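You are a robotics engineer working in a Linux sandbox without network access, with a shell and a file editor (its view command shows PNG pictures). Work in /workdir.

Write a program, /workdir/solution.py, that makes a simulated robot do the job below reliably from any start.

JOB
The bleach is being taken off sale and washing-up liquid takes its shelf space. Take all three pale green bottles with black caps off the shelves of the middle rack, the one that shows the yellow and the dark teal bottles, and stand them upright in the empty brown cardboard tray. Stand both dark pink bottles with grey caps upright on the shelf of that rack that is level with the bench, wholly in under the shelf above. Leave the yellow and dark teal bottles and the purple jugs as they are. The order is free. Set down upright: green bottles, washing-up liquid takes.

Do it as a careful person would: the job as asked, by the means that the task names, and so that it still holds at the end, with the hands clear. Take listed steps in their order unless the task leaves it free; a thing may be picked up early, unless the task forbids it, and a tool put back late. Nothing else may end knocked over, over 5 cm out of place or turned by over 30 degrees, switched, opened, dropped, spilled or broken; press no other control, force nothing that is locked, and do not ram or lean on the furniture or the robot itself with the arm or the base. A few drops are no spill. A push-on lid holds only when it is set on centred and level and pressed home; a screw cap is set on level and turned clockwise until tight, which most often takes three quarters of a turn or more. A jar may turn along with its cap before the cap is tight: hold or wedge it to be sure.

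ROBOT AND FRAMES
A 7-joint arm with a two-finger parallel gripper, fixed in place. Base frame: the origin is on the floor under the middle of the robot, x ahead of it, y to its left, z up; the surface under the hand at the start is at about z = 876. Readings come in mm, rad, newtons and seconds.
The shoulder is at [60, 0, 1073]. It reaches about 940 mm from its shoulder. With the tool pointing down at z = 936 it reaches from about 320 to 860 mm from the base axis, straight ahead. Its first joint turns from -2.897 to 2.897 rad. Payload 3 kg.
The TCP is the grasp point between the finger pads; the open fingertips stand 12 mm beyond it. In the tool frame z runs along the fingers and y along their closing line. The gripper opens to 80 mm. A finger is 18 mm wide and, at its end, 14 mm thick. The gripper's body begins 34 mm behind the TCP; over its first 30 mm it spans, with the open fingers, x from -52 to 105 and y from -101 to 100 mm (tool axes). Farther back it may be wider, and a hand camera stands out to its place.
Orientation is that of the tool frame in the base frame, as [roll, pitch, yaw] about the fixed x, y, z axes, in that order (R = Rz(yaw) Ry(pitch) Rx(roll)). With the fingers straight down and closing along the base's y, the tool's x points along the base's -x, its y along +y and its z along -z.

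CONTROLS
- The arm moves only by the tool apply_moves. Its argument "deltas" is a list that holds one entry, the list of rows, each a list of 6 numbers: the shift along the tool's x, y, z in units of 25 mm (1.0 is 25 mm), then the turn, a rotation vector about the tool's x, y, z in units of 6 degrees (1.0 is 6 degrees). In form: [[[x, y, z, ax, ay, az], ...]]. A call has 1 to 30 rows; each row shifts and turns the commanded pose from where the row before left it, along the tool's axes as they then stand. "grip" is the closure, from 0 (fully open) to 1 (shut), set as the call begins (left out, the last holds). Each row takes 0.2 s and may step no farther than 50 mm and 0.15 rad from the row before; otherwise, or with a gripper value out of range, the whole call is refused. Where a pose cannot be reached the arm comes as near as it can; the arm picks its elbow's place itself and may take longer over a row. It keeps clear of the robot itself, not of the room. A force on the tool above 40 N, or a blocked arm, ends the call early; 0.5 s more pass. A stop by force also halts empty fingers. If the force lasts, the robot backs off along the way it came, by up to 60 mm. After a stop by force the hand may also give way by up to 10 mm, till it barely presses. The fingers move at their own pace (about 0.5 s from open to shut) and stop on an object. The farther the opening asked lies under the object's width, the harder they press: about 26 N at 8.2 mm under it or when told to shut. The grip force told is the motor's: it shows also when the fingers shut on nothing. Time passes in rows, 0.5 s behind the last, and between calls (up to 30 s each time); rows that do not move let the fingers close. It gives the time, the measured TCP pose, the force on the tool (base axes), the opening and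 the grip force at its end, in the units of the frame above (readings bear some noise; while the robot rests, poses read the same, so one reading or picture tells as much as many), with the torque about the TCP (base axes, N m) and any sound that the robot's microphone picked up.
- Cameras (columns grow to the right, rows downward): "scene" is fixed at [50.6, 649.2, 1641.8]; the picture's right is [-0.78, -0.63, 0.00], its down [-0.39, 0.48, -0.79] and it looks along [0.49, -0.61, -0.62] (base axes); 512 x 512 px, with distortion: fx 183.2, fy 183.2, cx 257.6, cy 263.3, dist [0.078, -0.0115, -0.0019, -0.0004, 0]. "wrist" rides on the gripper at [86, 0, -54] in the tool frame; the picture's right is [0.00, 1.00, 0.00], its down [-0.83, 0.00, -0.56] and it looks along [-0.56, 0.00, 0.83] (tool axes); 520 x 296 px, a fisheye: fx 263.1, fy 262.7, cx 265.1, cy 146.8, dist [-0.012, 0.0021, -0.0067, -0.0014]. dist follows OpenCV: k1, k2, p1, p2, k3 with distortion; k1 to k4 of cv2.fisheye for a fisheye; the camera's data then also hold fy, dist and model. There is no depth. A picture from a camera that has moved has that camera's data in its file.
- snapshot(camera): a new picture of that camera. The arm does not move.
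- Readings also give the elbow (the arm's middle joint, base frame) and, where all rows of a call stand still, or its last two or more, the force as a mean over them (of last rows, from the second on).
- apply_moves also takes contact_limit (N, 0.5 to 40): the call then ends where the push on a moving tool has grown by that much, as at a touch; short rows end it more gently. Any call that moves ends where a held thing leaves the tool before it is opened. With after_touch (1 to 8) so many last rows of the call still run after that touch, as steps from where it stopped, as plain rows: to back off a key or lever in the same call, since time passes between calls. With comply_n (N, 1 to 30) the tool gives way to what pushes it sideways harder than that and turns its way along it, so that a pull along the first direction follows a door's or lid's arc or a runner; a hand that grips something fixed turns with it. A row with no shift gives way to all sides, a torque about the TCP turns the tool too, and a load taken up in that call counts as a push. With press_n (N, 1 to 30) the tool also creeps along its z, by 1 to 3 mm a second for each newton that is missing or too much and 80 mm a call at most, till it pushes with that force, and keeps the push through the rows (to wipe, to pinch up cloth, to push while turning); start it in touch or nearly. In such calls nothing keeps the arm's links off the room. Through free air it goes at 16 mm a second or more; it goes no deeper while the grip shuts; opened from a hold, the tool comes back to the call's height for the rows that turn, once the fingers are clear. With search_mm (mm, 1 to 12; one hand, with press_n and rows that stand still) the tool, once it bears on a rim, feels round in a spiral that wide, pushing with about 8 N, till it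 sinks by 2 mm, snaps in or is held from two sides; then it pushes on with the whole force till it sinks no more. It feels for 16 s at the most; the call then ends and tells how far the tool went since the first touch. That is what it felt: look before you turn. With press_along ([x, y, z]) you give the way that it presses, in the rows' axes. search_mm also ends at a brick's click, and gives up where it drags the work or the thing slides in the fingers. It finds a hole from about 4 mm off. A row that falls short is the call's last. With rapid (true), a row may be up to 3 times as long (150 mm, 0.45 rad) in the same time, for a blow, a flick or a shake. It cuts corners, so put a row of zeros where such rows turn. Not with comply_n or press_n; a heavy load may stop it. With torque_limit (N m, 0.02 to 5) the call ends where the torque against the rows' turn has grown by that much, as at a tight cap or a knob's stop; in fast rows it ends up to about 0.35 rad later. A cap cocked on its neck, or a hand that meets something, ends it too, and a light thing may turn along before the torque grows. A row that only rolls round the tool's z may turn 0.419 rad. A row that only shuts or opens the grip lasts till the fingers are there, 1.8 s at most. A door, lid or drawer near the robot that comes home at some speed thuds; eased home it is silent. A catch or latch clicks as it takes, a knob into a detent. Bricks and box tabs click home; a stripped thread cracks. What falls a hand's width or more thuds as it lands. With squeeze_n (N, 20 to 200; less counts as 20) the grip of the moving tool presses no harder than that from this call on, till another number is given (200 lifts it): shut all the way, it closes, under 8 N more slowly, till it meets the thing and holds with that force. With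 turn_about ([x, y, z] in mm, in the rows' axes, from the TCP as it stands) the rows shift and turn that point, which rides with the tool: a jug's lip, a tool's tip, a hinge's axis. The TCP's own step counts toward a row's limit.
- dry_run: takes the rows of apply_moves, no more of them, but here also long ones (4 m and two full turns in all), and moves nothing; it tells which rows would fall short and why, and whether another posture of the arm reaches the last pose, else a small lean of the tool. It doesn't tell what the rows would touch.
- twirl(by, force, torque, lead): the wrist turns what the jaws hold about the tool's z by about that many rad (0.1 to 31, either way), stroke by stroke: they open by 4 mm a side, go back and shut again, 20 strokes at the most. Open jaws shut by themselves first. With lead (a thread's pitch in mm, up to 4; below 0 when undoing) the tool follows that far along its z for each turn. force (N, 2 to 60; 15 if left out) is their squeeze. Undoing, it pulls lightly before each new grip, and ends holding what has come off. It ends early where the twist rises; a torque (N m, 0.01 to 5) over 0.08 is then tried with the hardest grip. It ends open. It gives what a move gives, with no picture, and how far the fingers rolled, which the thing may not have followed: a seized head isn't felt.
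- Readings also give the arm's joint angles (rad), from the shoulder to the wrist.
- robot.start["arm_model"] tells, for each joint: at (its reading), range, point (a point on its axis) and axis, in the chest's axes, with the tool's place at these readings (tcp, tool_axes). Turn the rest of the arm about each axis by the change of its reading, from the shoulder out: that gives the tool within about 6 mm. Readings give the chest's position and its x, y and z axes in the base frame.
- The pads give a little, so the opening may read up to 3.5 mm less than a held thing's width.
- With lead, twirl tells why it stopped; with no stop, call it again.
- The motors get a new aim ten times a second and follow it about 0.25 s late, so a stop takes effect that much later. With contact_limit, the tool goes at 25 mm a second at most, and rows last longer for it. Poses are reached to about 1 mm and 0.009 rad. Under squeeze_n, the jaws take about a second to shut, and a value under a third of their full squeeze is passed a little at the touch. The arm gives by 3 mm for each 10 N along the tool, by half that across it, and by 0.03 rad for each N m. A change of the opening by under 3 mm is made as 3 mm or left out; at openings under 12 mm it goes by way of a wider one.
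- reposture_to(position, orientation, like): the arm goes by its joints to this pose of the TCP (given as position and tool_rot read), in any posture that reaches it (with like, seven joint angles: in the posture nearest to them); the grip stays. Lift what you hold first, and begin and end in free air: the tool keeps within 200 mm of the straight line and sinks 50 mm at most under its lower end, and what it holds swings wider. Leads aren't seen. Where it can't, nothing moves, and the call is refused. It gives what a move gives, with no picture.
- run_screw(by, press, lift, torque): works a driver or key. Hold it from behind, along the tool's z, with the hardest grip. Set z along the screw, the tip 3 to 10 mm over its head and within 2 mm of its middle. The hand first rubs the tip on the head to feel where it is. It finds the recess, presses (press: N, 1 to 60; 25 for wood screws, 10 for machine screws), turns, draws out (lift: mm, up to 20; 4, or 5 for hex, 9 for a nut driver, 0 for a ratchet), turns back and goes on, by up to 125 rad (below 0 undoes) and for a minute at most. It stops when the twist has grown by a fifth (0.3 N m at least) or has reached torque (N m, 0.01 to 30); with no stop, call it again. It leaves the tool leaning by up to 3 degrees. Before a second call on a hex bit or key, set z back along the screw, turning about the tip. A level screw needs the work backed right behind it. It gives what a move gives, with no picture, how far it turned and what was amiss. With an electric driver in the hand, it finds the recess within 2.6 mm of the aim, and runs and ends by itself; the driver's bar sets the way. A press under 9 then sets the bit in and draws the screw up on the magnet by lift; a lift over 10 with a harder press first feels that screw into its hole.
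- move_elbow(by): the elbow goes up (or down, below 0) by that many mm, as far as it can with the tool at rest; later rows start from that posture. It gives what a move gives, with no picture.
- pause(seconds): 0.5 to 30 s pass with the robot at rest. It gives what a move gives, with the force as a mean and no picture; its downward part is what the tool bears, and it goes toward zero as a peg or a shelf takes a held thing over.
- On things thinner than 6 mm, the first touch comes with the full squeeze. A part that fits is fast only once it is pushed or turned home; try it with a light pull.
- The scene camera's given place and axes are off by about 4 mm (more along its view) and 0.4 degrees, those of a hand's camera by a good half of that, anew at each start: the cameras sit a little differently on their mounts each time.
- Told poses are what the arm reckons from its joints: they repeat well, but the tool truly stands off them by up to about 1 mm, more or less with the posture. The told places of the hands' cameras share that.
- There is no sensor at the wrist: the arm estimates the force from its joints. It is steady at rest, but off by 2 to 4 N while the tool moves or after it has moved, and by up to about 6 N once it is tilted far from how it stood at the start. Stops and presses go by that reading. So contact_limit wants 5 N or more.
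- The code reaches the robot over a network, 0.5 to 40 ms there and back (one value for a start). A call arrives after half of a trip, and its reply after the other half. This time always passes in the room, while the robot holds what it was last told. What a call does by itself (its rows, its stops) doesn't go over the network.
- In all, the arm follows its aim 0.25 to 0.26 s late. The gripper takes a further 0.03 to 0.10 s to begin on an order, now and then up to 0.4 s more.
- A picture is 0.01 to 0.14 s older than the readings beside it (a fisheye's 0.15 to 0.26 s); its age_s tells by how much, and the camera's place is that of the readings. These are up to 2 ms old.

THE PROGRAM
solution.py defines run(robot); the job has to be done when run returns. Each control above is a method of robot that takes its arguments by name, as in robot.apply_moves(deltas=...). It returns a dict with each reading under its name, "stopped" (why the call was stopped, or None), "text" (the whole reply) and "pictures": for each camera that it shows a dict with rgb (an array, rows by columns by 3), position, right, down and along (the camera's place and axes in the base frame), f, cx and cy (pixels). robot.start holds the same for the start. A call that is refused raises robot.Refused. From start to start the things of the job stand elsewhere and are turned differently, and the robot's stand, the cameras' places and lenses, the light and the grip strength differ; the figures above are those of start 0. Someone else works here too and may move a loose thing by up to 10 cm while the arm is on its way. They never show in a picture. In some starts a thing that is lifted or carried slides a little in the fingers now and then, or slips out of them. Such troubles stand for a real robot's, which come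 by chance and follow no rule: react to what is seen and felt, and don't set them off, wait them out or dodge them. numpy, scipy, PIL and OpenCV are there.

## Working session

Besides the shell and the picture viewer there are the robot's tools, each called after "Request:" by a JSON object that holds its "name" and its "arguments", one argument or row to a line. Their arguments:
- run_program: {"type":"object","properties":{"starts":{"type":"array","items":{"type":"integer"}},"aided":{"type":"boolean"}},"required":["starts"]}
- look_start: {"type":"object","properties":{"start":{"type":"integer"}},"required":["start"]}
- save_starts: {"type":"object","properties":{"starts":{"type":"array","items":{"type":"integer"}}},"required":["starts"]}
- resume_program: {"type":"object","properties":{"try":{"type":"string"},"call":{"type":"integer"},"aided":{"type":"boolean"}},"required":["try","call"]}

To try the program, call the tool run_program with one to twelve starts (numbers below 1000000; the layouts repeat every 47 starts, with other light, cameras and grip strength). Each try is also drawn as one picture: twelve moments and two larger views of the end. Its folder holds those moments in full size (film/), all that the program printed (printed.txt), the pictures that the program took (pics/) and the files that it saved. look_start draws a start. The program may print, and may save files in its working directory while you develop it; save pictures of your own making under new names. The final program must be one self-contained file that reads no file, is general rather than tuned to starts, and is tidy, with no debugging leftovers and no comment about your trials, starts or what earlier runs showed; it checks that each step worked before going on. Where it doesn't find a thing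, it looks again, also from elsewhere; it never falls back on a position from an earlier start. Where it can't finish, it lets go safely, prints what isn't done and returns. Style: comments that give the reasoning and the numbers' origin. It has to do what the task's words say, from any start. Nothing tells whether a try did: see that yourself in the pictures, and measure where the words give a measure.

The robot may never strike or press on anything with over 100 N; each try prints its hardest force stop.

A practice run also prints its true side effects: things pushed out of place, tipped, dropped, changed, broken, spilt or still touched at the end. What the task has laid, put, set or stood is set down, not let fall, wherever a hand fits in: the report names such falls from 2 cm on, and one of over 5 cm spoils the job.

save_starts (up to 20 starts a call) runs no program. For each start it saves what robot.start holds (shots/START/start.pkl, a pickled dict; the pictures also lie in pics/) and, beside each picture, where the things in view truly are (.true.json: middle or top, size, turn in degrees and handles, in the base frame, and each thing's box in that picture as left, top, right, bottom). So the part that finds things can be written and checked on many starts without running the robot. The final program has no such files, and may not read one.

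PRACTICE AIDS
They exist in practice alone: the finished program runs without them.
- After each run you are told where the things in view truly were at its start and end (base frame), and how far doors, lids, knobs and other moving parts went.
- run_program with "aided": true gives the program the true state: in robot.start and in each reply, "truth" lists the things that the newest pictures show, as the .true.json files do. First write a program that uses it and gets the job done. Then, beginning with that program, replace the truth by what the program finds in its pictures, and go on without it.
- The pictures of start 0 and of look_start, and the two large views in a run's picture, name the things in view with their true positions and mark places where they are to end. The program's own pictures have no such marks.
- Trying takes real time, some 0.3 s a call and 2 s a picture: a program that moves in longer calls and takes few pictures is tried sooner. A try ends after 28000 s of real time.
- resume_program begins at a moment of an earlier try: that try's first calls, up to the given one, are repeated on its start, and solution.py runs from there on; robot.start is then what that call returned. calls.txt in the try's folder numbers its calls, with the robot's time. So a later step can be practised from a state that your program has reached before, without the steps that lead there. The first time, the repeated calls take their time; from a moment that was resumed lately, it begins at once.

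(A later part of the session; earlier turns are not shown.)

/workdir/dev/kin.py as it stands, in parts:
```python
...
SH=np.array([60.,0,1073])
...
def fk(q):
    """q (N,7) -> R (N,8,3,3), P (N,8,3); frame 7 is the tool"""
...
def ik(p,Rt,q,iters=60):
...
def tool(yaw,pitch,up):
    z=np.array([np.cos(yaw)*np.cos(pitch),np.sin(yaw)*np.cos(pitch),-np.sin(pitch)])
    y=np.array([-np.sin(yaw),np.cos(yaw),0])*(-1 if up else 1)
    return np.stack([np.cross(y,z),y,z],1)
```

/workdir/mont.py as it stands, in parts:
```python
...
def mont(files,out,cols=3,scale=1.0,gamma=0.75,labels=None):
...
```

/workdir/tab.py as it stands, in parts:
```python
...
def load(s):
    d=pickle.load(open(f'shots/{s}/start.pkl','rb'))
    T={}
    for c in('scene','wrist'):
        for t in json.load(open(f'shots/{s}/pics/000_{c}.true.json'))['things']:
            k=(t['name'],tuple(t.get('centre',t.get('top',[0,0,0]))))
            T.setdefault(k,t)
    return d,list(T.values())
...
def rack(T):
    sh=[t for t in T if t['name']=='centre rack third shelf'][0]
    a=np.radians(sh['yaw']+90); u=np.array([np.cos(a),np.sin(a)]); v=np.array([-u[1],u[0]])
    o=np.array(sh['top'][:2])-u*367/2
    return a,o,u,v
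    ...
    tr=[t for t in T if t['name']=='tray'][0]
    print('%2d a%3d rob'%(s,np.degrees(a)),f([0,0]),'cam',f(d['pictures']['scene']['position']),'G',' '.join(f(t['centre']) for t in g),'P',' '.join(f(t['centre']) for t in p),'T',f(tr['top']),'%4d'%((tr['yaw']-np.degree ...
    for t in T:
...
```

```bash
cd /workdir && cat > solution.py <<'E'
import sys,pickle,time
sys.path.insert(0,'/workdir/dev')
from kin import *
def run(robot):
    log=[]
    q=np.array(robot.start['joint angles']); print(q)
    def go(qn,like=True):
        nonlocal q
        R,P=fk(qn); t=time.time()
        try:
            kw=dict(like=list(map(float,qn))) if like else {}
            r=robot.reposture_to(position=P[0,7].tolist(),orientation=Rot.from_matrix(R[0,7]).as_euler('xyz').tolist(),**kw)
        except robot.Refused as e:
            print('refused',np.round(qn,2),P[0,7].round(),e,round(time.time()-t,2)); return None
        q=np.array(r['joint angles']); print('go',np.round(qn,2),'err',np.round(q-qn,3),r['clock'],r['stopped'],round(time.time()-t,2),np.round(P[0,7]-r['position'],1))
        return r
    r=go(q+[0.05,0,0,0,0,0,0])
    if r: print(r['text'])
    go(q+[0.0,-.1,0,0,0,0,0])
    go(q+[0.0,0,0,0.1,0,0,0])
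    home=np.array([0,-1.0,0,2.5,0,0.8,0])
    q0=q.copy()
    for f in np.linspace(0,1,7)[1:]:
        go(q0+(home-q0)*f)
    log.append(robot.snapshot(camera='scene'));log.append(robot.snapshot(camera='wrist'))
    go(q0)
    go(home,False)
    pickle.dump(log,open('log.pkl','wb'))
E
```

```text
(no output)
```

Request:
{"name": "run_program", "arguments": {
  "starts": [6]
}}

```text
start 6: the program ran to its end; ended at 12 s after 13 calls; force stops 0; side effects: none; picture: runs/004_start6/film.png
truly, at the start (base frame, mm): bleach bottle middle [868.0, -205.0, 976.0], turned -70.0 degrees; tray top [487.0, 55.0, 880.0], turned -68.0 degrees; bleach bottle middle [889.0, 3.0, 976.0], turned -65.0 degrees; bleach bottle middle [835.0, -188.0, 1350.0], turned -86.0 degrees; washing-up liquid bottle middle [350.0, -437.0, 982.0], turned -140.0 degrees; centre rack third shelf top [858.0, 15.0, 876.0], turned -90.0 degrees; washing-up liquid bottle middle [503.0, 427.0, 982.0], turned 83.0 degrees; price card middle [666.0, 231.0, 1583.0], turned -90.0 degrees; bathroom cleaner cap middle [731.0, 116.0, 1475.0], turned -88.0 degrees; toilet cleaner cap middle [722.0, 275.0, 1444.0], turned -93.0 degrees; bathroom cleaner bottle middle [731.0, 116.0, 1363.0], turned -88.0 degrees
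truly, at the end (base frame, mm): bleach bottle middle [868.0, -205.0, 976.0], turned -70.0 degrees; tray top [487.0, 55.0, 880.0], turned -68.0 degrees; bleach bottle middle [889.0, 3.0, 976.0], turned -65.0 degrees; bleach bottle middle [835.0, -188.0, 1350.0], turned -86.0 degrees; washing-up liquid bottle middle [350.0, -437.0, 982.0], turned -140.0 degrees; centre rack third shelf top [858.0, 15.0, 876.0], turned -90.0 degrees; washing-up liquid bottle middle [503.0, 427.0, 982.0], turned 83.0 degrees; price card middle [666.0, 231.0, 1583.0], turned -90.0 degrees
[ 0.141 -0.527  0.201  1.496  0.122  2.161  0.384]
go [ 0.19 -0.53  0.2   1.5   0.12  2.16  0.38] err [-0.034 -0.004  0.017  0.     0.011  0.001 -0.01 ] 0.8 None 0.67 [ 0.1 -0.6  0.1]
clock: 0.8
position: [293.2, 160.7, 1461.2]
tool_rot: [-3.142, 0.0, -3.095]
wrist_force: [0.1, -0.8, -0.5]
moment: [0.09, 0.05, -0.05]
grip_width: 80.0
grip_force: 0.1
joint angles: [0.157, -0.531, 0.218, 1.496, 0.133, 2.162, 0.374]
elbow: [-32.1, 2.8, 1386.1]
chest position: [0.1, 0.0, 1073.0]
chest axes: [[1.0, 0.0, 0.0], [0.0, 1.0, 0.0], [0.0, 0.0, 1.0]]
go [ 0.16 -0.63  0.22  1.5   0.13  2.16  0.37] err [ 0.007  0.001 -0.003  0.001 -0.002 -0.001  0.003] 1.7 None 0.66 [-0.1  0.1  0.2]
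go [ 0.16 -0.63  0.22  1.6   0.13  2.16  0.38] err [-0.002 -0.002  0.001 -0.     0.002  0.001  0.002] 2.6 None 0.66 [ 0.7 -0.1 -0.3]
go [ 0.14 -0.69  0.18  1.75  0.11  1.94  0.32] err [ 0.017  0.    -0.007  0.002 -0.006 -0.001  0.009] 3.7 None 0.75 [0.  0.7 0.2]
go [ 0.11 -0.75  0.14  1.9   0.09  1.71  0.25] err [ 0.004  0.003 -0.001 -0.001 -0.003  0.002  0.005] 4.7 None 0.8 [-0.3 -0.1  0.3]
go [ 0.08 -0.82  0.11  2.05  0.07  1.48  0.19] err [ 0.001 -0.001 -0.002  0.001  0.002 -0.001 -0.002] 5.9 None 0.86 [ 0.  -0.4 -0.3]
go [ 0.05 -0.88  0.07  2.2   0.04  1.25  0.13] err [ 0.014  0.001 -0.007  0.    -0.007  0.003  0.003] 7.0 None 1.05 [ 0.4 -0.3  0. ]
go [ 0.03 -0.94  0.04  2.35  0.02  1.03  0.06] err [ 0.001 -0.    -0.001 -0.     0.001 -0.001 -0.   ] 8.0 None 0.82 [-0.1  0.2 -0.3]
go [ 0.  -1.   0.   2.5  0.   0.8  0. ] err [ 0.014 -0.002 -0.009  0.001 -0.01   0.001  0.009] 9.1 None 0.8 [ 0.3 -0.2  0.1]
go [ 0.16 -0.63  0.22  1.6   0.13  2.16  0.38] err [-0.005  0.     0.002 -0.002  0.     0.002 -0.005] 11.8 None 1.88 [ 0.3  0.3 -0.2]
refused [ 0.  -1.   0.   2.5  0.   0.8  0. ] [ 429.    0. 1350.] it found no way there; nothing moved 0.08
```

```bash
cd /workdir && cat > dev/ex.py <<'E'
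import sys,pickle,time
from kin import *
class X:
    def __init__(s,robot):
        s.r=robot; s.last=robot.start; s.log=[]; s.moves=[]; s.sync()
    def sync(s):
        s.p=np.array(s.last['position']); s.R=Rot.from_euler('xyz',s.last['tool_rot']).as_matrix()
    @property
    def q(s): return np.array(s.last['joint angles'])
    def line(s,p,R,step=40,astep=.12,n=None,**kw):
        p=np.array(p,float); w=Rot.from_matrix(s.R.T@R).as_rotvec()
        n=n or int(max(1,np.ceil(np.linalg.norm(p-s.p)/step),np.ceil(np.linalg.norm(w)/astep)))
        poses=[(s.p+(p-s.p)*k/n,s.R@Rot.from_rotvec(w*k/n).as_matrix()) for k in range(1,n+1)]
        for i in range(0,n,30): s.follow(poses[i:i+30],**kw)
        return s.last
    def follow(s,poses,**kw):
        rows=[]; q0=s.q; p0,R0=s.p,s.R
        for p,R in poses:
            rows.append(list(s.R.T@(p-s.p)/25)+list(Rot.from_matrix(s.R.T@R).as_rotvec()/np.radians(6))); s.p,s.R=p,R
        t=time.time(); c=s.last['clock']
        s.last=s.r.apply_moves(deltas=[[list(map(float,r)) for r in rows]],**kw)
        s.moves.append((q0,[(p0,R0)]+poses,s.q,s.last['stopped']))
        print('mv',len(rows),s.p.round(),'err',np.round(s.last['position']-s.p,1),s.q.round(2),'F',s.last['wrist_force'],'M',s.last['moment'],'w',s.last['grip_width'],s.last['grip_force'],s.last['stopped'],'dt %.1f real %.1f'%(s.last['clock']-c,time.time()-t),list(s.last.get('pictures',{})))
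        if s.last['stopped']: s.sync()
    def joint(s,qn,step=.25):
        q0=s.q; n=int(np.ceil(np.abs(qn-q0).max()/step))
        for f in np.linspace(0,1,n+1)[1:]:
            qq=q0+(qn-q0)*f; R,P=fk(qq)
            try: s.last=s.r.reposture_to(position=P[0,7].tolist(),orientation=Rot.from_matrix(R[0,7]).as_euler('xyz').tolist(),like=list(map(float,qq)))
            except s.r.Refused as e: print('refused',qq.round(2),e)
        s.sync(); print('joint',qn.round(2),(s.q-qn).round(3))
    def snap(s,c='wrist'):
        r=s.r.snapshot(camera=c); s.log.append(r); return r
    def save(s): pickle.dump((s.log,s.moves),open('log.pkl','wb'))
E
cat > solution.py <<'E'
import sys
sys.path.insert(0,'/workdir/dev')
from ex import *
def run(robot):
    x=X(robot)
    home=np.array([0,-1.0,0,2.5,0,0.8,0])
    R,P=fk(home); print(x.line(P[0,7],R[0,7])['text'])
    x.snap(); x.snap('scene')
    for p,yaw,pitch in [((560,0,1120),0,.55),((560,-250,1120),0,.55),((560,-450,1170),0,.55),((560,-200,1480),0,.55),((560,0,1480),0,.55),((560,250,1480),0,.55),((540,250,1160),0,.55),((500,0,1300),0,.8),((450,0,1400),0.8,.8),((450,0,1400),-0.8,.8),((450,0,1400),0,.8)]:
        x.line(p,tool(yaw,pitch+.3,False)); x.snap()
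    for k in range(3):
        x.line(x.p,x.R,n=10)
    x.last=robot.move_elbow(by=-60); print(x.q,x.last['elbow']); x.sync()
    for k in range(3):
        x.line(x.p,x.R,n=10)
    for k in range(3):
        x.line(x.p+[0,100,0],x.R);x.line(x.p+[0,-100,0],x.R)
    x.line((400,0,1400),tool(0,1.0,False))
    p,R=x.p,x.R
    a0=0
    for a in (0.9,1.8,2.6,0,-0.9,-1.8,-2.6,0):
        x.follow([(SH+Rot.from_euler('z',t).apply(p-SH),Rot.from_euler('z',t).as_matrix()@R) for t in np.linspace(a0,a,int(abs(a-a0)/.11)+2)[1:]]); a0=a
        if a: x.snap()
    x.save()
E
```

```text
(no output)
```

Request:
{"name": "run_program", "arguments": {
  "starts": [6],
  "aided": true
}}

```text
start 6: the program ran to its end; ended at 75 s after 53 calls; force stops 0; side effects: none; picture: runs/005_start6/film.png
truly, at the start (base frame, mm): bleach bottle middle [868.0, -205.0, 976.0], turned -70.0 degrees; tray top [487.0, 55.0, 880.0], turned -68.0 degrees; bleach bottle middle [889.0, 3.0, 976.0], turned -65.0 degrees; bleach bottle middle [835.0, -188.0, 1350.0], turned -86.0 degrees; washing-up liquid bottle middle [350.0, -437.0, 982.0], turned -140.0 degrees; centre rack third shelf top [858.0, 15.0, 876.0], turned -90.0 degrees; washing-up liquid bottle middle [503.0, 427.0, 982.0], turned 83.0 degrees; price card middle [666.0, 231.0, 1583.0], turned -90.0 degrees; bathroom cleaner cap middle [731.0, 116.0, 1475.0], turned -88.0 degrees; toilet cleaner cap middle [722.0, 275.0, 1444.0], turned -93.0 degrees; bathroom cleaner bottle middle [731.0, 116.0, 1363.0], turned -88.0 degrees
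truly, at the end (base frame, mm): bleach bottle middle [868.0, -205.0, 976.0], turned -70.0 degrees; tray top [487.0, 55.0, 880.0], turned -68.0 degrees; bleach bottle middle [889.0, 3.0, 976.0], turned -65.0 degrees; bleach bottle middle [835.0, -188.0, 1350.0], turned -86.0 degrees; washing-up liquid bottle middle [350.0, -437.0, 982.0], turned -140.0 degrees; centre rack third shelf top [858.0, 15.0, 876.0], turned -90.0 degrees; washing-up liquid bottle middle [503.0, 427.0, 982.0], turned 83.0 degrees; price card middle [666.0, -302.0, 1583.0], turned -90.0 degrees; bathroom cleaner bottle middle [731.0, 116.0, 1363.0], turned -88.0 degrees; bathroom cleaner cap middle [731.0, 116.0, 1475.0], turned -88.0 degrees; floor cleaner jug middle [727.0, -333.0, 1371.0], turned -98.0 degrees; floor cleaner cap middle [728.0, -328.0, 1489.0], turned -98.0 degrees; lemon washing powder box middle [703.0, -36.0, 1713.0], turned -90.0 degrees
truly, parts that move: spray bottle trigger turns from 0 (shut) to 20 (open) degrees: -0 at the start, -0 to -0 on the way, -0 at the end
 100. 1401.] err [-0.4  0.8  0.8] [ 1.42 -0.83 -0.51  1.9  -0.77  1.66  0.8 ] F [0.1, -1.4, 1.2] M [0.43, 0.1, 0.12] w 80.0 0.1 None dt 1.2 real 1.1 []
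mv 3 [ 450.    0. 1401.] err [-0.3  0.2 -0.6] [ 1.34 -1.   -0.53  1.93 -0.83  1.72  0.65] F [0.1, 0.0, 0.9] M [0.13, 0.06, -0.03] w 80.0 0.1 None dt 1.1 real 0.9 []
mv 3 [ 450.  100. 1401.] err [-0.8 -0.5  1. ] [ 1.42 -0.84 -0.51  1.9  -0.77  1.66  0.8 ] F [0.5, -1.4, 0.8] M [0.23, 0.11, -0.05] w 80.0 0.0 None dt 1.2 real 0.9 []
mv 3 [ 450.    0. 1401.] err [-0.4  0.5 -0.3] [ 1.34 -1.   -0.53  1.93 -0.84  1.72  0.65] F [0.0, 0.3, 0.9] M [0.12, 0.21, -0.02] w 80.0 0.0 None dt 1.1 real 0.8 []
mv 3 [ 450.  100. 1401.] err [-0.7 -0.3  0.8] [ 1.42 -0.84 -0.51  1.9  -0.78  1.66  0.8 ] F [-0.3, -1.0, 0.8] M [0.07, 0.03, -0.01] w 80.0 0.1 None dt 1.2 real 0.8 []
mv 3 [ 450.    0. 1401.] err [-0.3  0.2 -0.5] [ 1.34 -1.   -0.53  1.93 -0.84  1.72  0.65] F [-0.4, -0.4, 0.5] M [0.24, 0.15, 0.04] w 80.0 0.1 None dt 1.1 real 1.1 []
mv 2 [ 400.    0. 1400.] err [-0.4 -0.1  0.3] [ 1.27 -1.14 -0.41  2.08 -0.86  1.7   0.71] F [-0.2, 0.1, 1.5] M [0.1, 0.22, -0.03] w 80.0 0.1 None dt 1.1 real 0.8 []
mv 9 [ 271.  266. 1400.] err [-1.7 -0.9  1.4] [ 1.75 -1.   -0.33  2.12 -0.59  1.47  0.5 ] F [1.1, -1.1, 0.2] M [0.25, 0.11, -0.03] w 80.0 0.0 None dt 2.4 real 1.7 []
mv 9 [ -17.  331. 1400.] err [-0.4 -1.9  1.6] [ 2.21 -0.91 -0.18  2.15 -0.29  1.33  0.25] F [1.4, -1.3, -0.7] M [0.34, 0.06, 0.04] w 80.0 0.0 None dt 2.4 real 1.6 []
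mv 8 [-231.  175. 1400.] err [209.5 152.9   1.5] [ 2.22 -0.91 -0.18  2.15 -0.29  1.32  0.24] F [2.7, -1.6, -0.4] M [0.38, 0.15, 0.09] w 80.0 0.1 None dt 0.8 real 0.6 []
mv 24 [ 400.    0. 1400.] err [ -97.4 -242.3   -1.7] [ 0.84 -1.27 -0.4   2.05 -1.07  1.96  0.86] F [-0.2, 0.0, 0.3] M [0.1, 0.1, 0.03] w 80.0 0.0 None dt 6.1 real 4.1 []
mv 9 [ 271. -266. 1400.] err [-247.8  -73.7   -2.1] [ 0.33 -1.4  -0.31  2.02 -1.28  2.28  0.99] F [0.7, -0.1, -1.8] M [0.15, 0.15, -0.11] w 80.0 0.2 None dt 2.4 real 1.8 []
mv 9 [ -17. -331. 1400.] err [-209.3  146.9    0. ] [-0.17 -1.48 -0.16  2.   -1.51  2.62  1.06] F [1.8, -0.4, -2.2] M [0.14, 0.29, 0.02] w 80.0 0.1 None dt 3.1 real 2.2 []
mv 8 [-231. -175. 1400.] err [-33.8  78.    0.2] [-0.22 -1.51 -0.06  2.   -1.68  2.83  1.06] F [1.6, 0.1, -2.4] M [-0.01, 0.27, -0.04] w 80.0 0.1 None dt 1.2 real 1.0 []
mv 24 [ 400.    0. 1400.] err [ -8.3 -90.9  -0.6] [ 1.27 -1.24 -0.41  2.05 -1.02  1.89  0.82] F [0.4, 0.1, 0.8] M [0.19, 0.1, -0.09] w 80.0 0.1 None dt 5.4 real 3.4 []
```

```bash
cd /workdir && ls runs/005_start6 runs/005_start6/pics | head -30; cut -c1-200 runs/005_start6/printed.txt | head -42; cp runs/005_start6/log.pkl dev/log5.pkl; python3 - <<'E'
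import sys,pickle; sys.path.insert(0,'dev')
from kin import *; from mont import mont
log,moves=pickle.load(open('dev/log5.pkl','rb'))
ims=[r['pictures']['wrist']['rgb'][...,::-1].copy() for r in log if 'wrist' in r['pictures']]
mont(ims[:12],'/tmp/a.png',3,labels=range(20)); mont(ims[12:],'/tmp/b.png',3,labels=range(12,30))
for q0,poses,q1,st in moves:
    q=q0
    for p,R in poses[1:]: q=ik(p,R,q,5)[0][0]
    print(len(poses)-1,(q1-q).round(2))
E
```

```text
runs/005_start6:
calls.txt
film
film.png
log.pkl
pics
printed.txt
solution.py

runs/005_start6/pics:
000_scene.json
000_scene.png
000_wrist.json
000_wrist.png
002_wrist.json
002_wrist.png
003_scene.json
003_scene.png
005_wrist.json
005_wrist.png
007_wrist.json
007_wrist.png
010_wrist.json
010_wrist.png
012_wrist.json
012_wrist.png
014_wrist.json
014_wrist.png
017_wrist.json
017_wrist.png
mv 8 [ 429.    0. 1350.] err [-0.7 -0.6 -0.9] [ 0.1  -1.   -0.06  2.5  -0.12  0.8   0.08] F [-0.6, -0.4, 0.9] M [0.28, 0.21, -0.04] w 80.0 0.1 None dt 2.2 real 1.7 []
clock: 2.2
position: [428.2, -0.6, 1349.4]
tool_rot: [-3.138, 0.841, 3.142]
wrist_force: [-0.6, -0.4, 0.9]
moment: [0.28, 0.21, -0.04]
grip_width: 80.0
grip_force: 0.1
joint angles: [0.096, -1.004, -0.059, 2.501, -0.115, 0.805, 0.084]
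elbow: [-161.1, -26.2, 1312.1]
joints allow a turn about the tool's z of: [0.873, -4.363]
chest position: [0.0, 0.0, 1073.0]
chest axes: [[1.0, 0.0, 0.0001], [0.0, 1.0, 0.0], [-0.0001, 0.0, 1.0]]
mv 7 [ 560.    0. 1120.] err [ 0.5  0.4 -0.9] [ 0.08 -0.42 -0.1   2.67 -0.13  0.18  0.1 ] F [0.0, 0.0, -0.2] M [0.22, 0.21, 0.05] w 80.0 0.1 None dt 2.1 real 1.4 []
mv 7 [ 560. -250. 1120.] err [ 0.1 -0.5 -0.2] [ 0.48 -0.39 -0.96  2.44  0.11  0.3  -0.63] F [-0.1, -1.1, 0.7] M [0.28, 0.09, 0.01] w 80.0 0.1 None dt 2.1 real 1.7 []
mv 6 [ 560. -450. 1170.] err [ 0.2 -0.1  0.4] [ 1.08 -0.41 -1.74  1.89  0.16  0.65 -0.9 ] F [0.2, -0.9, 0.5] M [0.19, 0.18, 0.05] w 80.0 0.1 None dt 1.8 real 1.2 []
mv 10 [ 560. -200. 1480.] err [-0.2  0.9  1.2] [ 0.4  -0.36 -0.64  1.56 -0.03  1.18 -0.29] F [-0.5, 0.3, 0.1] M [0.18, 0.1, -0.07] w 80.0 0.1 None dt 2.6 real 2.0 []
mv 5 [ 560.    0. 1480.] err [0.2 0.1 0.4] [ 0.39 -0.43 -0.26  1.7  -0.2   1.14  0.12] F [0.4, -2.1, 0.4] M [0.3, 0.24, 0.16] w 80.0 0.0 None dt 1.8 real 1.2 []
mv 7 [ 560.  250. 1480.] err [ 0.1 -0.1  0.8] [ 0.43 -0.18  0.12  1.46 -0.36  1.25  0.56] F [-0.1, -1.4, 1.5] M [0.23, 0.13, 0.02] w 80.0 0.0 None dt 1.9 real 1.5 []
mv 9 [ 540.  250. 1160.] err [-0.4 -0.1  1.1] [ 0.36 -0.33  0.15  2.4  -0.63  0.5   0.98] F [0.8, -0.5, 1.2] M [0.23, 0.29, 0.04] w 80.0 0.1 None dt 2.4 real 1.6 []
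mv 8 [ 500.    0. 1300.] err [-0.3 -0.1  1. ] [ 0.46 -0.68 -0.32  2.23 -0.3   1.1   0.23] F [-0.3, 0.0, 0.4] M [0.18, 0.07, 0.06] w 80.0 0.1 None dt 2.2 real 1.5 []
mv 7 [ 450.    0. 1400.] err [0.1 0.4 0.8] [ 0.79 -0.76 -0.52  1.9  -0.13  1.5  -0.51] F [0.6, -0.3, 0.0] M [0.15, 0.1, 0.02] w 80.0 0.1 None dt 2.0 real 1.4 []
mv 14 [ 450.    0. 1400.] err [-0.2  0.9  0.8] [ 0.18 -0.58  0.02  1.89 -0.38  1.56  0.94] F [-0.9, -0.4, -1.0] M [0.14, 0.09, 0.07] w 80.0 0.0 None dt 3.4 real 2.3 []
mv 7 [ 450.    0. 1400.] err [0.2 0.8 1.5] [ 0.44 -0.71 -0.24  1.99 -0.26  1.38  0.21] F [0.0, -0.5, 0.4] M [0.23, 0.17, 0.09] w 80.0 0.1 None dt 2.0 real 1.3 []
mv 10 [ 450.    0. 1400.] err [0.2 0.7 1.4] [ 0.44 -0.71 -0.24  1.99 -0.26  1.38  0.22] F [0.1, -0.5, 0.4] M [0.23, 0.17, 0.08] w 80.0 0.0 None dt 2.6 real 1.8 []
mv 10 [ 450.    0. 1400.] err [0.2 0.7 1.4] [ 0.44 -0.71 -0.24  1.99 -0.26  1.38  0.22] F [-0.3, -0.8, 0.3] M [0.26, 0.13, 0.1] w 80.0 0.0 None dt 2.5 real 1.7 []
mv 10 [ 450.    0. 1400.] err [0.2 0.7 1.4] [ 0.44 -0.71 -0.24  1.99 -0.26  1.38  0.22] F [0.1, -0.8, 0.5] M [0.26, 0.17, 0.1] w 80.0 0.1 None dt 2.5 real 2.0 []
[ 1.333 -0.993 -0.532  1.929 -0.833  1.717  0.653] [48.1, -230.0, 1305.1]
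mv 10 [ 450.    0. 1401.] err [-0.2  0.1  0.1] [ 1.33 -0.99 -0.53  1.93 -0.83  1.72  0.65] F [0.1, 0.0, 1.3] M [0.2, 0.18, 0.05] w 80.0 0.1 None dt 2.6 real 1.8 []
mv 10 [ 450.    0. 1401.] err [-0.2  0.1  0. ] [ 1.33 -0.99 -0.53  1.93 -0.83  1.72  0.65] F [0.1, -0.3, 1.1] M [0.22, 0.16, 0.06] w 80.0 0.0 None dt 2.5 real 2.2 []
mv 10 [ 450.    0. 1401.] err [-0.2  0.1  0. ] [ 1.33 -0.99 -0.53  1.93 -0.83  1.72  0.65] F [0.0, -0.3, 1.1] M [0.22, 0.17, 0.06] w 80.0 0.2 None dt 2.5 real 1.6 []
mv 3 [ 450.  100. 1401.] err [-0.4  0.8  0.8] [ 1.42 -0.83 -0.51  1.9  -0.77  1.66  0.8 ] F [0.1, -1.4, 1.2] M [0.43, 0.1, 0.12] w 80.0 0.1 None dt 1.2 real 1.1 []
mv 3 [ 450.    0. 1401.] err [-0.3  0.2 -0.6] [ 1.34 -1.   -0.53  1.93 -0.83  1.72  0.65] F [0.1, 0.0, 0.9] M [0.13, 0.06, -0.03] w 80.0 0.1 None dt 1.1 real 0.9 []
mv 3 [ 450.  100. 1401.] err [-0.8 -0.5  1. ] [ 1.42 -0.84 -0.51  1.9  -0.77  1.66  0.8 ] F [0.5, -1.4, 0.8] M [0.23, 0.11, -0.05] w 80.0 0.0 None dt 1.2 real 0.9 []
mv 3 [ 450.    0. 1401.] err [-0.4  0.5 -0.3] [ 1.34 -1.   -0.53  1.93 -0.84  1.72  0.65] F [0.0, 0.3, 0.9] M [0.12, 0.21, -0.02] w 80.0 0.0 None dt 1.1 real 0.8 []
mv 3 [ 450.  100. 1401.] err [-0.7 -0.3  0.8] [ 1.42 -0.84 -0.51  1.9  -0.78  1.66  0.8 ] F [-0.3, -1.0, 0.8] M [0.07, 0.03, -0.01] w 80.0 0.1 None dt 1.2 real 0.8 []
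mv 3 [ 450.    0. 1401.] err [-0.3  0.2 -0.5] [ 1.34 -1.   -0.53  1.93 -0.84  1.72  0.65] F [-0.4, -0.4, 0.5] M [0.24, 0.15, 0.04] w 80.0 0.1 None dt 1.1 real 1.1 []
mv 2 [ 400.    0. 1400.] err [-0.4 -0.1  0.3] [ 1.27 -1.14 -0.41  2.08 -0.86  1.7   0.71] F [-0.2, 0.1, 1.5] M [0.1, 0.22, -0.03] w 80.0 0.1 None dt 1.1 real 0.8 []
mv 9 [ 271.  266. 1400.] err [-1.7 -0.9  1.4] [ 1.75 -1.   -0.33  2.12 -0.59  1.47  0.5 ] F [1.1, -1.1, 0.2] M [0.25, 0.11, -0.03] w 80.0 0.0 None dt 2.4 real 1.7 []
mv 9 [ -17.  331. 1400.] err [-0.4 -1.9  1.6] [ 2.21 -0.91 -0.18  2.15 -0.29  1.33  0.25] F [1.4, -1.3, -0.7] M [0.34, 0.06, 0.04] w 80.0 0.0 None dt 2.4 real 1.6 []
mv 8 [-231.  175. 1400.] err [209.5 152.9   1.5] [ 2.22 -0.91 -0.18  2.15 -0.29  1.32  0.24] F [2.7, -1.6, -0.4] M [0.38, 0.15, 0.09] w 80.0 0.1 None dt 0.8 real 0.6 []
mv 24 [ 400.    0. 1400.] err [ -97.4 -242.3   -1.7] [ 0.84 -1.27 -0.4   2.05 -1.07  1.96  0.86] F [-0.2, 0.0, 0.3] M [0.1, 0.1, 0.03] w 80.0 0.0 None dt 6.1 real 4.1 []
8 [-0. -0.  0.  0. -0.  0. -0.]
7 [-0.    0.    0.01 -0.    0.01  0.   -0.01]
7 [ 0.01 -0.   -0.01 -0.   -0.02  0.    0.01]
6 [-0.01 -0.03  0.02 -0.01 -0.05  0.01  0.03]
10 [ 0.01  0.   -0.01 -0.01 -0.01  0.01  0.  ]
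5 [ 0.01  0.   -0.01 -0.01 -0.    0.01  0.  ]
7 [-0.02  0.    0.02 -0.01  0.    0.01 -0.  ]
9 [ 0.02 -0.   -0.02 -0.   -0.01  0.    0.01]
8 [ 0.02 -0.01 -0.02 -0.   -0.02  0.    0.01]
7 [ 0.  0. -0. -0.  0.  0. -0.]
14 [-0.01 -0.    0.01 -0.    0.01 -0.   -0.  ]
7 [ 0.01  0.   -0.   -0.01 -0.01  0.    0.  ]
10 [-0.    0.    0.   -0.01 -0.    0.    0.  ]
10 [-0.    0.    0.   -0.01 -0.    0.    0.  ]
10 [-0.    0.    0.   -0.01 -0.    0.    0.  ]
10 [-0. -0.  0.  0.  0. -0. -0.]
10 [ 0. -0.  0.  0. -0. -0. -0.]
10 [ 0. -0.  0.  0. -0. -0. -0.]
3 [ 0.  0.  0. -0. -0.  0.  0.]
3 [-0. -0. -0.  0.  0. -0. -0.]
3 [ 0. -0.  0. -0. -0.  0.  0.]
3 [ 0. -0. -0.  0.  0. -0. -0.]
3 [-0. -0.  0. -0. -0.  0. -0.]
3 [ 0. -0. -0.  0.  0. -0. -0.]
2 [ 0. -0.  0.  0. -0. -0.  0.]
9 [ 0. -0.  0.  0.  0. -0.  0.]
9 [-0.   -0.01  0.    0.   -0.   -0.    0.  ]
8 [-0.41 -0.03 -0.17 -0.01 -0.27  0.04  0.22]
24 [-0.41 -0.14  0.01 -0.03 -0.22  0.26  0.16]
9 [-0.43 -0.12  0.08 -0.02 -0.2   0.29  0.12]
9 [-0.44 -0.07  0.12 -0.01 -0.2   0.29  0.06]
8 [-0.08 -0.01  0.07  0.   -0.13  0.15 -0.  ]
24 [-0.17 -0.04 -0.   -0.01 -0.06  0.07  0.04]
```

View /tmp/a.png

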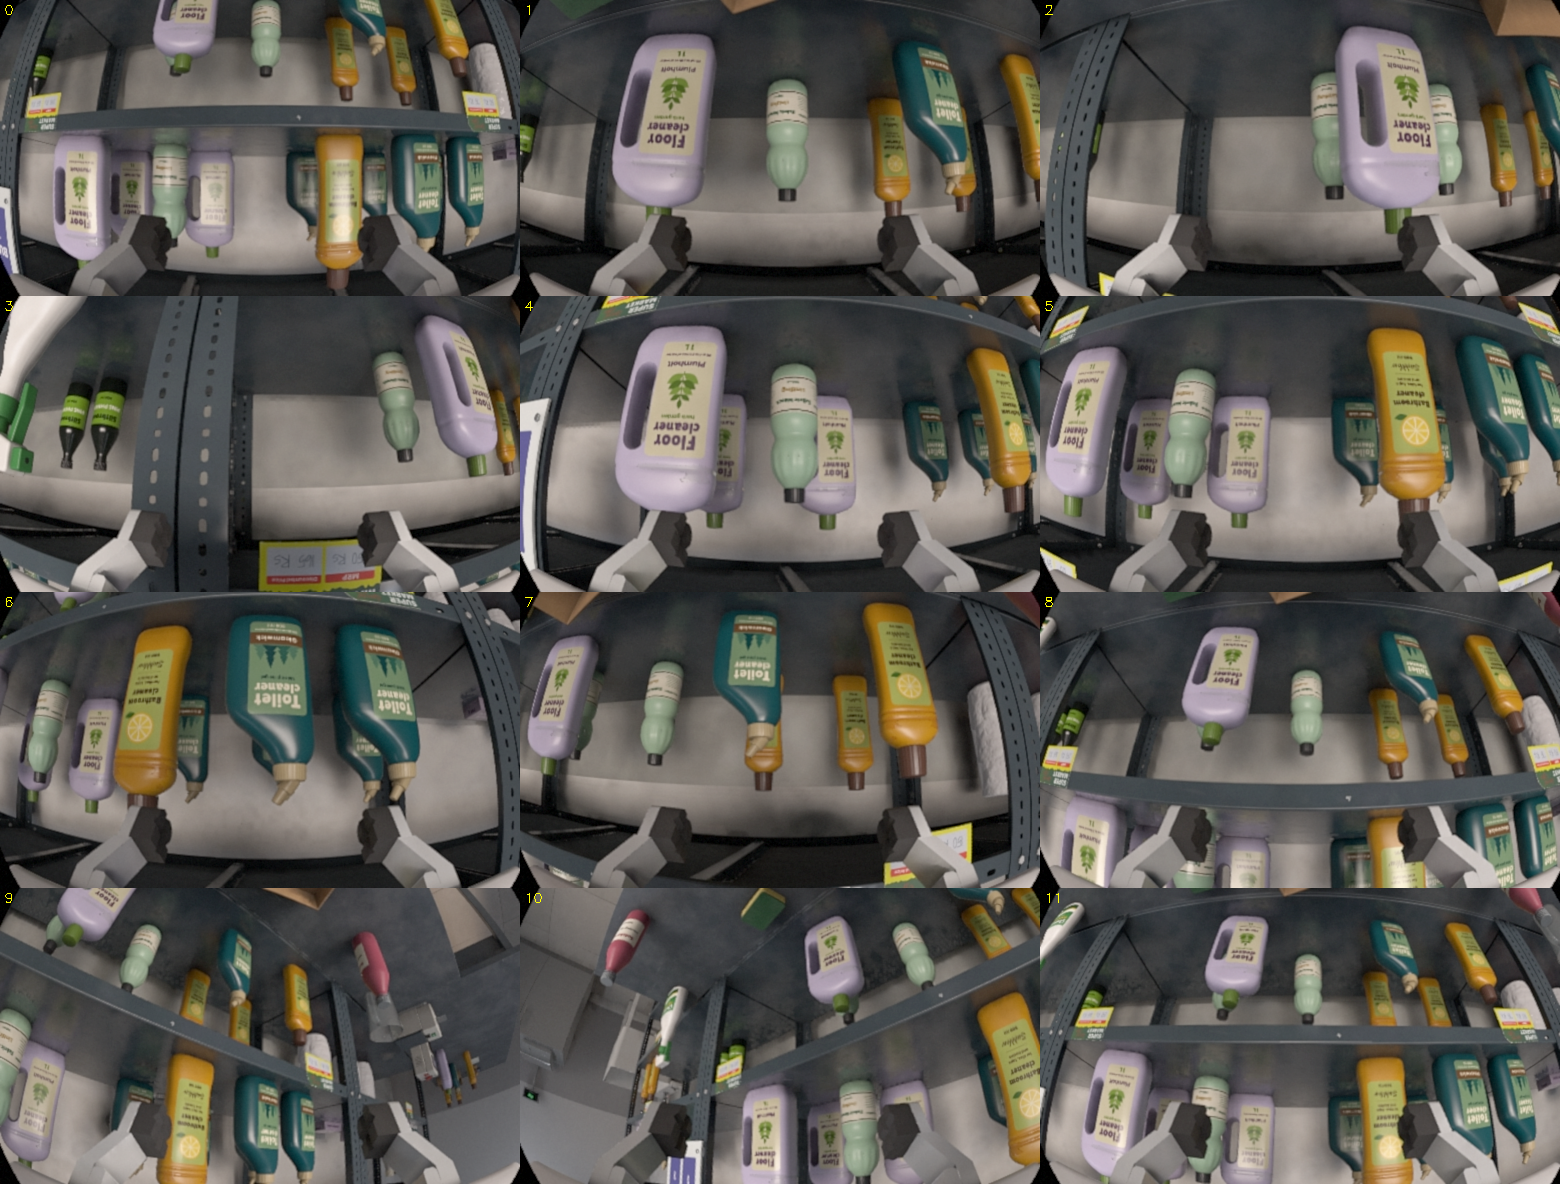

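View /tmp/b.png

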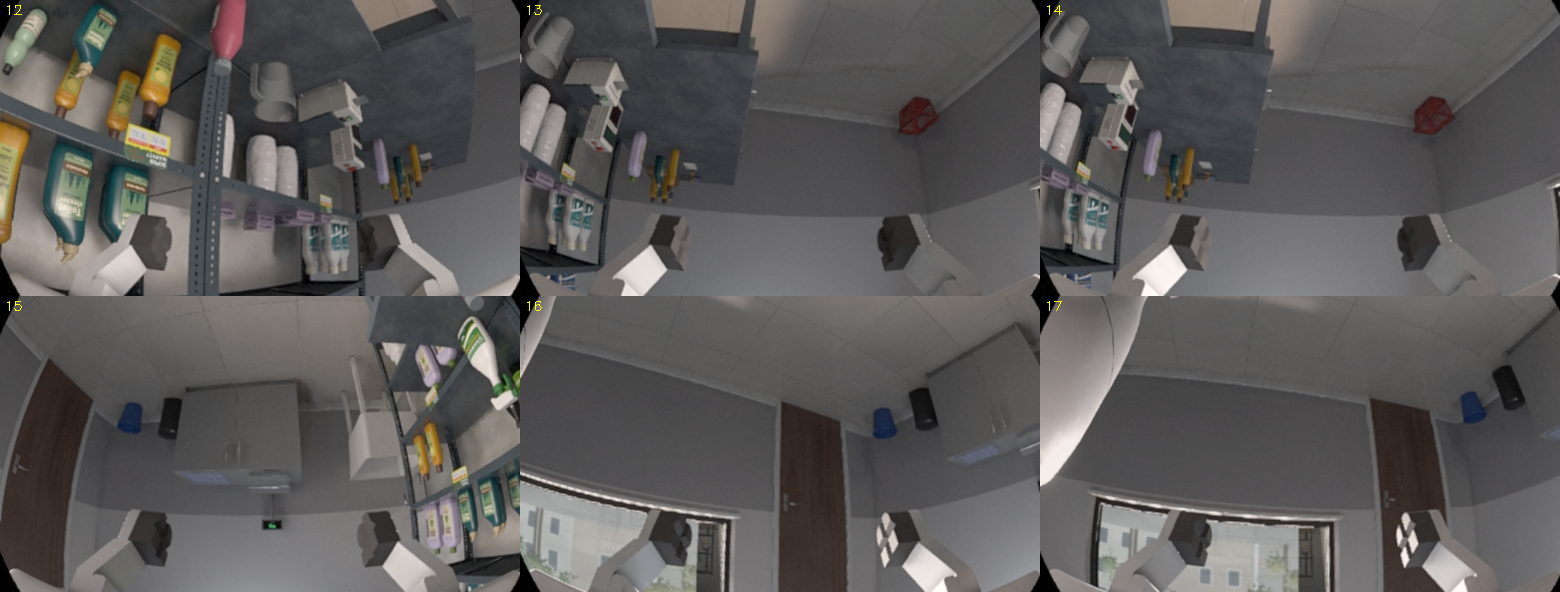

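```bash
cd /workdir && cat > dev/cam.py <<'E'
import numpy as np,cv2
def project(c,P):
    A=np.array([c['right'],c['down'],c['along']]); X=(np.asarray(P,float)-c['position'])@A.T
    k=c['dist']
    if c['model']=='fisheye':
        r=np.hypot(X[...,0],X[...,1])+1e-9; t=np.arctan2(r,X[...,2]); t2=t*t
        s=t*(1+t2*(k[0]+t2*(k[1]+t2*(k[2]+t2*k[3]))))/r; x,y=X[...,0]*s,X[...,1]*s; ok=t<1.25
    else:
        z=np.maximum(X[...,2],1); a,b=X[...,0]/z,X[...,1]/z; r2=a*a+b*b; s=1+r2*(k[0]+r2*(k[1]+r2*k[4]))
        x=a*s+2*k[2]*a*b+k[3]*(r2+2*a*a); y=b*s+k[2]*(r2+2*b*b)+2*k[3]*a*b; ok=(X[...,2]>1)&(r2<5)
    return np.where(ok,x*c['f']+c['cx'],-99),np.where(ok,y*c['fy']+c['cy'],-99)
def plane(c,o,a,b,ra,rb,s=2,grid=20,gamma=.6,lab=True):
    """picture on the plane o+i*a+j*b; i over ra to the right, j over rb upward"""
    I=np.arange(ra[0],ra[1],1/s); J=np.arange(rb[1],rb[0],-1/s)
    P=np.array(o,float)+I[None,:,None]*np.array(a,float)+J[:,None,None]*np.array(b,float)
    x,y=project(c,P); im=cv2.remap(c['rgb'][...,::-1].copy(),x.astype('f4'),y.astype('f4'),cv2.INTER_CUBIC)
    im=(255*(im/255.)**gamma).astype(np.uint8); ov=im.copy()
    if grid:
        for i in range(int(np.ceil(ra[0]/grid))*grid,int(ra[1]),grid):
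            p=int(round((i-ra[0])*s)); cv2.line(ov,(p,0),(p,9999),(0,255,255),1)
            if lab and i%(2*grid)==0: cv2.putText(im,str(i),(p-10,10),0,.35,(0,0,255),1);cv2.putText(ov,str(i),(p-10,10),0,.35,(0,0,255),1)
        for j in range(int(np.ceil(rb[0]/grid))*grid,int(rb[1]),grid):
            p=int(round((rb[1]-j)*s)); cv2.line(ov,(0,p),(9999,p),(0,255,255),1)
            if lab and j%(2*grid)==0: cv2.putText(im,str(j),(0,p+3),0,.35,(0,0,255),1);cv2.putText(ov,str(j),(0,p+3),0,.35,(0,0,255),1)
    return cv2.addWeighted(im,.75,ov,.25,0)
def facing(c,p,w=70,h=270,s=2.5,**k):
    d=np.array(p,float)-c['position']; d[2]=0; d/=np.linalg.norm(d)
    return plane(c,p,[d[1],-d[0],0],[0,0,1],(-w,w),(-20,h),s,**k)
E
python3 - <<'E'
import sys,pickle; sys.path.insert(0,'dev')
from cam import *; from mont import mont
from tab import load
log,moves=pickle.load(open('dev/log5.pkl','rb'))
C=[r['pictures']['wrist'] for r in log if 'wrist' in r['pictures']]
d,T=load(4); sc=d['pictures']['scene']
L=[facing(C[1],(889,3,876),60),facing(C[4],(835,-188,1250),60),facing(C[4],(727,-333,1250),75),facing(C[5],(731,116,1250),60),facing(C[6],(721,254,1250),70)]
cv2.imwrite('/tmp/a.png',np.hstack(L))
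S={}
for r in log:
    for t in r.get('truth',[]):
        if 'size' in t: S[(t['name'],tuple(t.get('centre',t.get('top'))))]=t
for k,t in sorted(S.items()): print(k[0],np.array(k[1])-[674.5,15,0],t['size'],t['yaw'],t.get('foot_top_z'))
E
```

```text
bathroom cleaner bottle [ 50.5 385.  989. ] [75.0, 46.0, 226.0] -86.0 [876.0, 1102.0]
bathroom cleaner bottle [  56.5  101.  1363. ] [75.0, 46.0, 226.0] -88.0 [1250.0, 1476.0]
bathroom cleaner cap [  50.5  385.  1101. ] [37.0, 37.0, 35.0] -86.0 [1084.0, 1119.0]
bathroom cleaner cap [  56.5  101.  1475. ] [37.0, 37.0, 35.0] -88.0 [1458.0, 1493.0]
bleach bottle [ 160.5 -203.  1350. ] [70.0, 70.0, 201.0] -86.0 [1250.0, 1451.0]
bleach bottle [ 193.5 -220.   976. ] [70.0, 70.0, 201.0] -70.0 [876.0, 1077.0]
bleach bottle [214.5 -12.  976. ] [70.0, 70.0, 201.0] -65.0 [876.0, 1077.0]
bleach cap [ 160.5 -203.  1446. ] [31.0, 31.0, 20.0] -86.0 [1435.0, 1456.0]
bleach cap [ 193.5 -220.  1072. ] [31.0, 31.0, 20.0] -70.0 [1061.0, 1082.0]
bleach cap [ 214.5  -12.  1072. ] [31.0, 31.0, 20.0] -65.0 [1061.0, 1082.0]
bleach tray [-187.5   40.   906. ] [300.0, 200.0, 60.0] -68.0 [876.0, 936.0]
centre rack third shelf [183.5   0.  876. ] [973.0, 367.0] -90.0 None
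floor cleaner cap [  53.5 -343.  1489. ] [33.0, 33.0, 28.0] -98.0 [1475.0, 1503.0]
floor cleaner cap [  72.5 -162.  1115. ] [33.0, 33.0, 28.0] -98.0 [1101.0, 1129.0]
floor cleaner jug [  52.5 -348.  1371. ] [117.0, 58.0, 243.0] -98.0 [1250.0, 1493.0]
floor cleaner jug [  71.5 -167.   997. ] [117.0, 58.0, 243.0] -98.0 [876.0, 1119.0]
lavender washing powder box [  28.5 -365.  1713. ] [150.0, 55.0, 200.0] -90.0 [1613.0, 1813.0]
lavender washing powder box [  28.5  256.  1713. ] [150.0, 55.0, 200.0] -89.0 [1613.0, 1813.0]
lemon washing powder box [  26.5 -205.  1713. ] [150.0, 55.0, 200.0] -89.0 [1613.0, 1813.0]
lemon washing powder box [  26.5  103.  1713. ] [150.0, 55.0, 200.0] -90.0 [1613.0, 1813.0]
lemon washing powder box [  28.5  -51.  1713. ] [150.0, 55.0, 200.0] -90.0 [1613.0, 1813.0]
price card [  -8.5 -420.  1215. ] [100.0, 68.0, 1.0] -90.0 [1180.0, 1250.0]
price card [  -8.5 -317.  1583. ] [100.0, 63.0, 1.0] -90.0 [1552.0, 1615.0]
price card [  -8.5  216.  1583. ] [100.0, 62.0, 1.0] -90.0 [1550.0, 1615.0]
price card [  -8.5  374.  1214. ] [100.0, 70.0, 1.0] -90.0 [1176.0, 1251.0]
spray bottle [ -89.5 -685.  1011. ] [111.0, 58.0, 270.0] -90.0 [876.0, 1146.0]
toilet cleaner bottle [  46.5  239.  1343. ] [94.0, 49.0, 187.0] -93.0 [1250.0, 1437.0]
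toilet cleaner bottle [  55.5  369.  1343. ] [94.0, 49.0, 187.0] -94.0 [1250.0, 1437.0]
toilet cleaner bottle [ 77.5 183.  969. ] [94.0, 49.0, 187.0] -96.0 [876.0, 1063.0]
toilet cleaner cap [  47.5  260.  1444. ] [36.0, 34.0, 40.0] -93.0 [1424.0, 1464.0]
toilet cleaner cap [  56.5  390.  1444. ] [36.0, 34.0, 40.0] -94.0 [1424.0, 1464.0]
toilet cleaner cap [  79.5  204.  1070. ] [36.0, 34.0, 40.0] -96.0 [1050.0, 1090.0]
tray [-187.5   40.   880. ] [292.0, 192.0] -68.0 None
washing-up liquid bottle [-324.5 -452.   982. ] [66.0, 66.0, 213.0] -140.0 [876.0, 1089.0]
washing-up liquid bottle [-171.5  412.   982. ] [66.0, 66.0, 213.0] 83.0 [876.0, 1089.0]
washing-up liquid cap [-324.5 -452.  1084. ] [32.0, 32.0, 16.0] -140.0 [1076.0, 1092.0]
washing-up liquid cap [-171.5  412.  1084. ] [32.0, 32.0, 16.0] 83.0 [1076.0, 1092.0]
```

View /tmp/a.png

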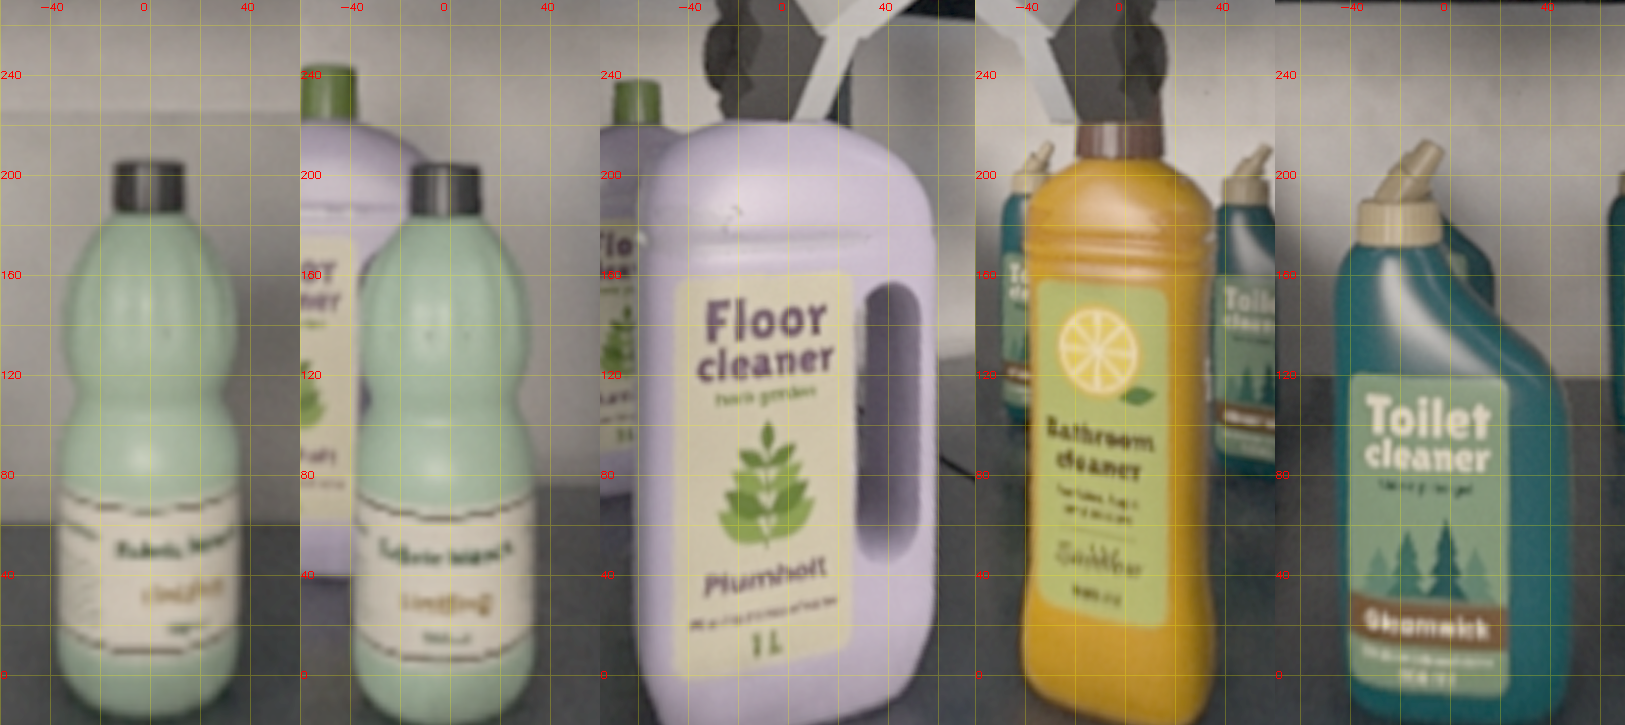

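```bash
cd /workdir && python3 - <<'E'
import sys,pickle; sys.path.insert(0,'dev')
from cam import *; from mont import mont
from tab import load
log,moves=pickle.load(open('dev/log5.pkl','rb'))
C=[r['pictures']['wrist'] for r in log if 'wrist' in r['pictures']]
o=(674.5,15,0)
d,T=load(4); sc=d['pictures']['scene']
from tab import rack
a,o4,u,v=rack(T)
A=plane(C[0],o,(0,-1,0),(0,0,1),(-640,640),(1100,1330),1.2,grid=40)
B=plane(C[8],o,(0,-1,0),(0,0,1),(-640,640),(1100,1330),1.2,grid=40)
D=plane(sc,[*o4,0],[*-v,0],(0,0,1),(-640,640),(860,1700),1.2,grid=40,gamma=.8)
cv2.imwrite('/tmp/a.png',np.vstack([A,B,D]))
L=[plane(C[3],o,(0,-1,0),(0,0,1),(340,620),(960,1280),2.2),plane(C[7],o,(0,-1,0),(0,0,1),(-540,-300),(960,1280),2.2),facing(sc,(562,185,876),60,300,2.2)]
cv2.imwrite('/tmp/b.png',np.hstack(L))
E
```

```text
(no output)
```

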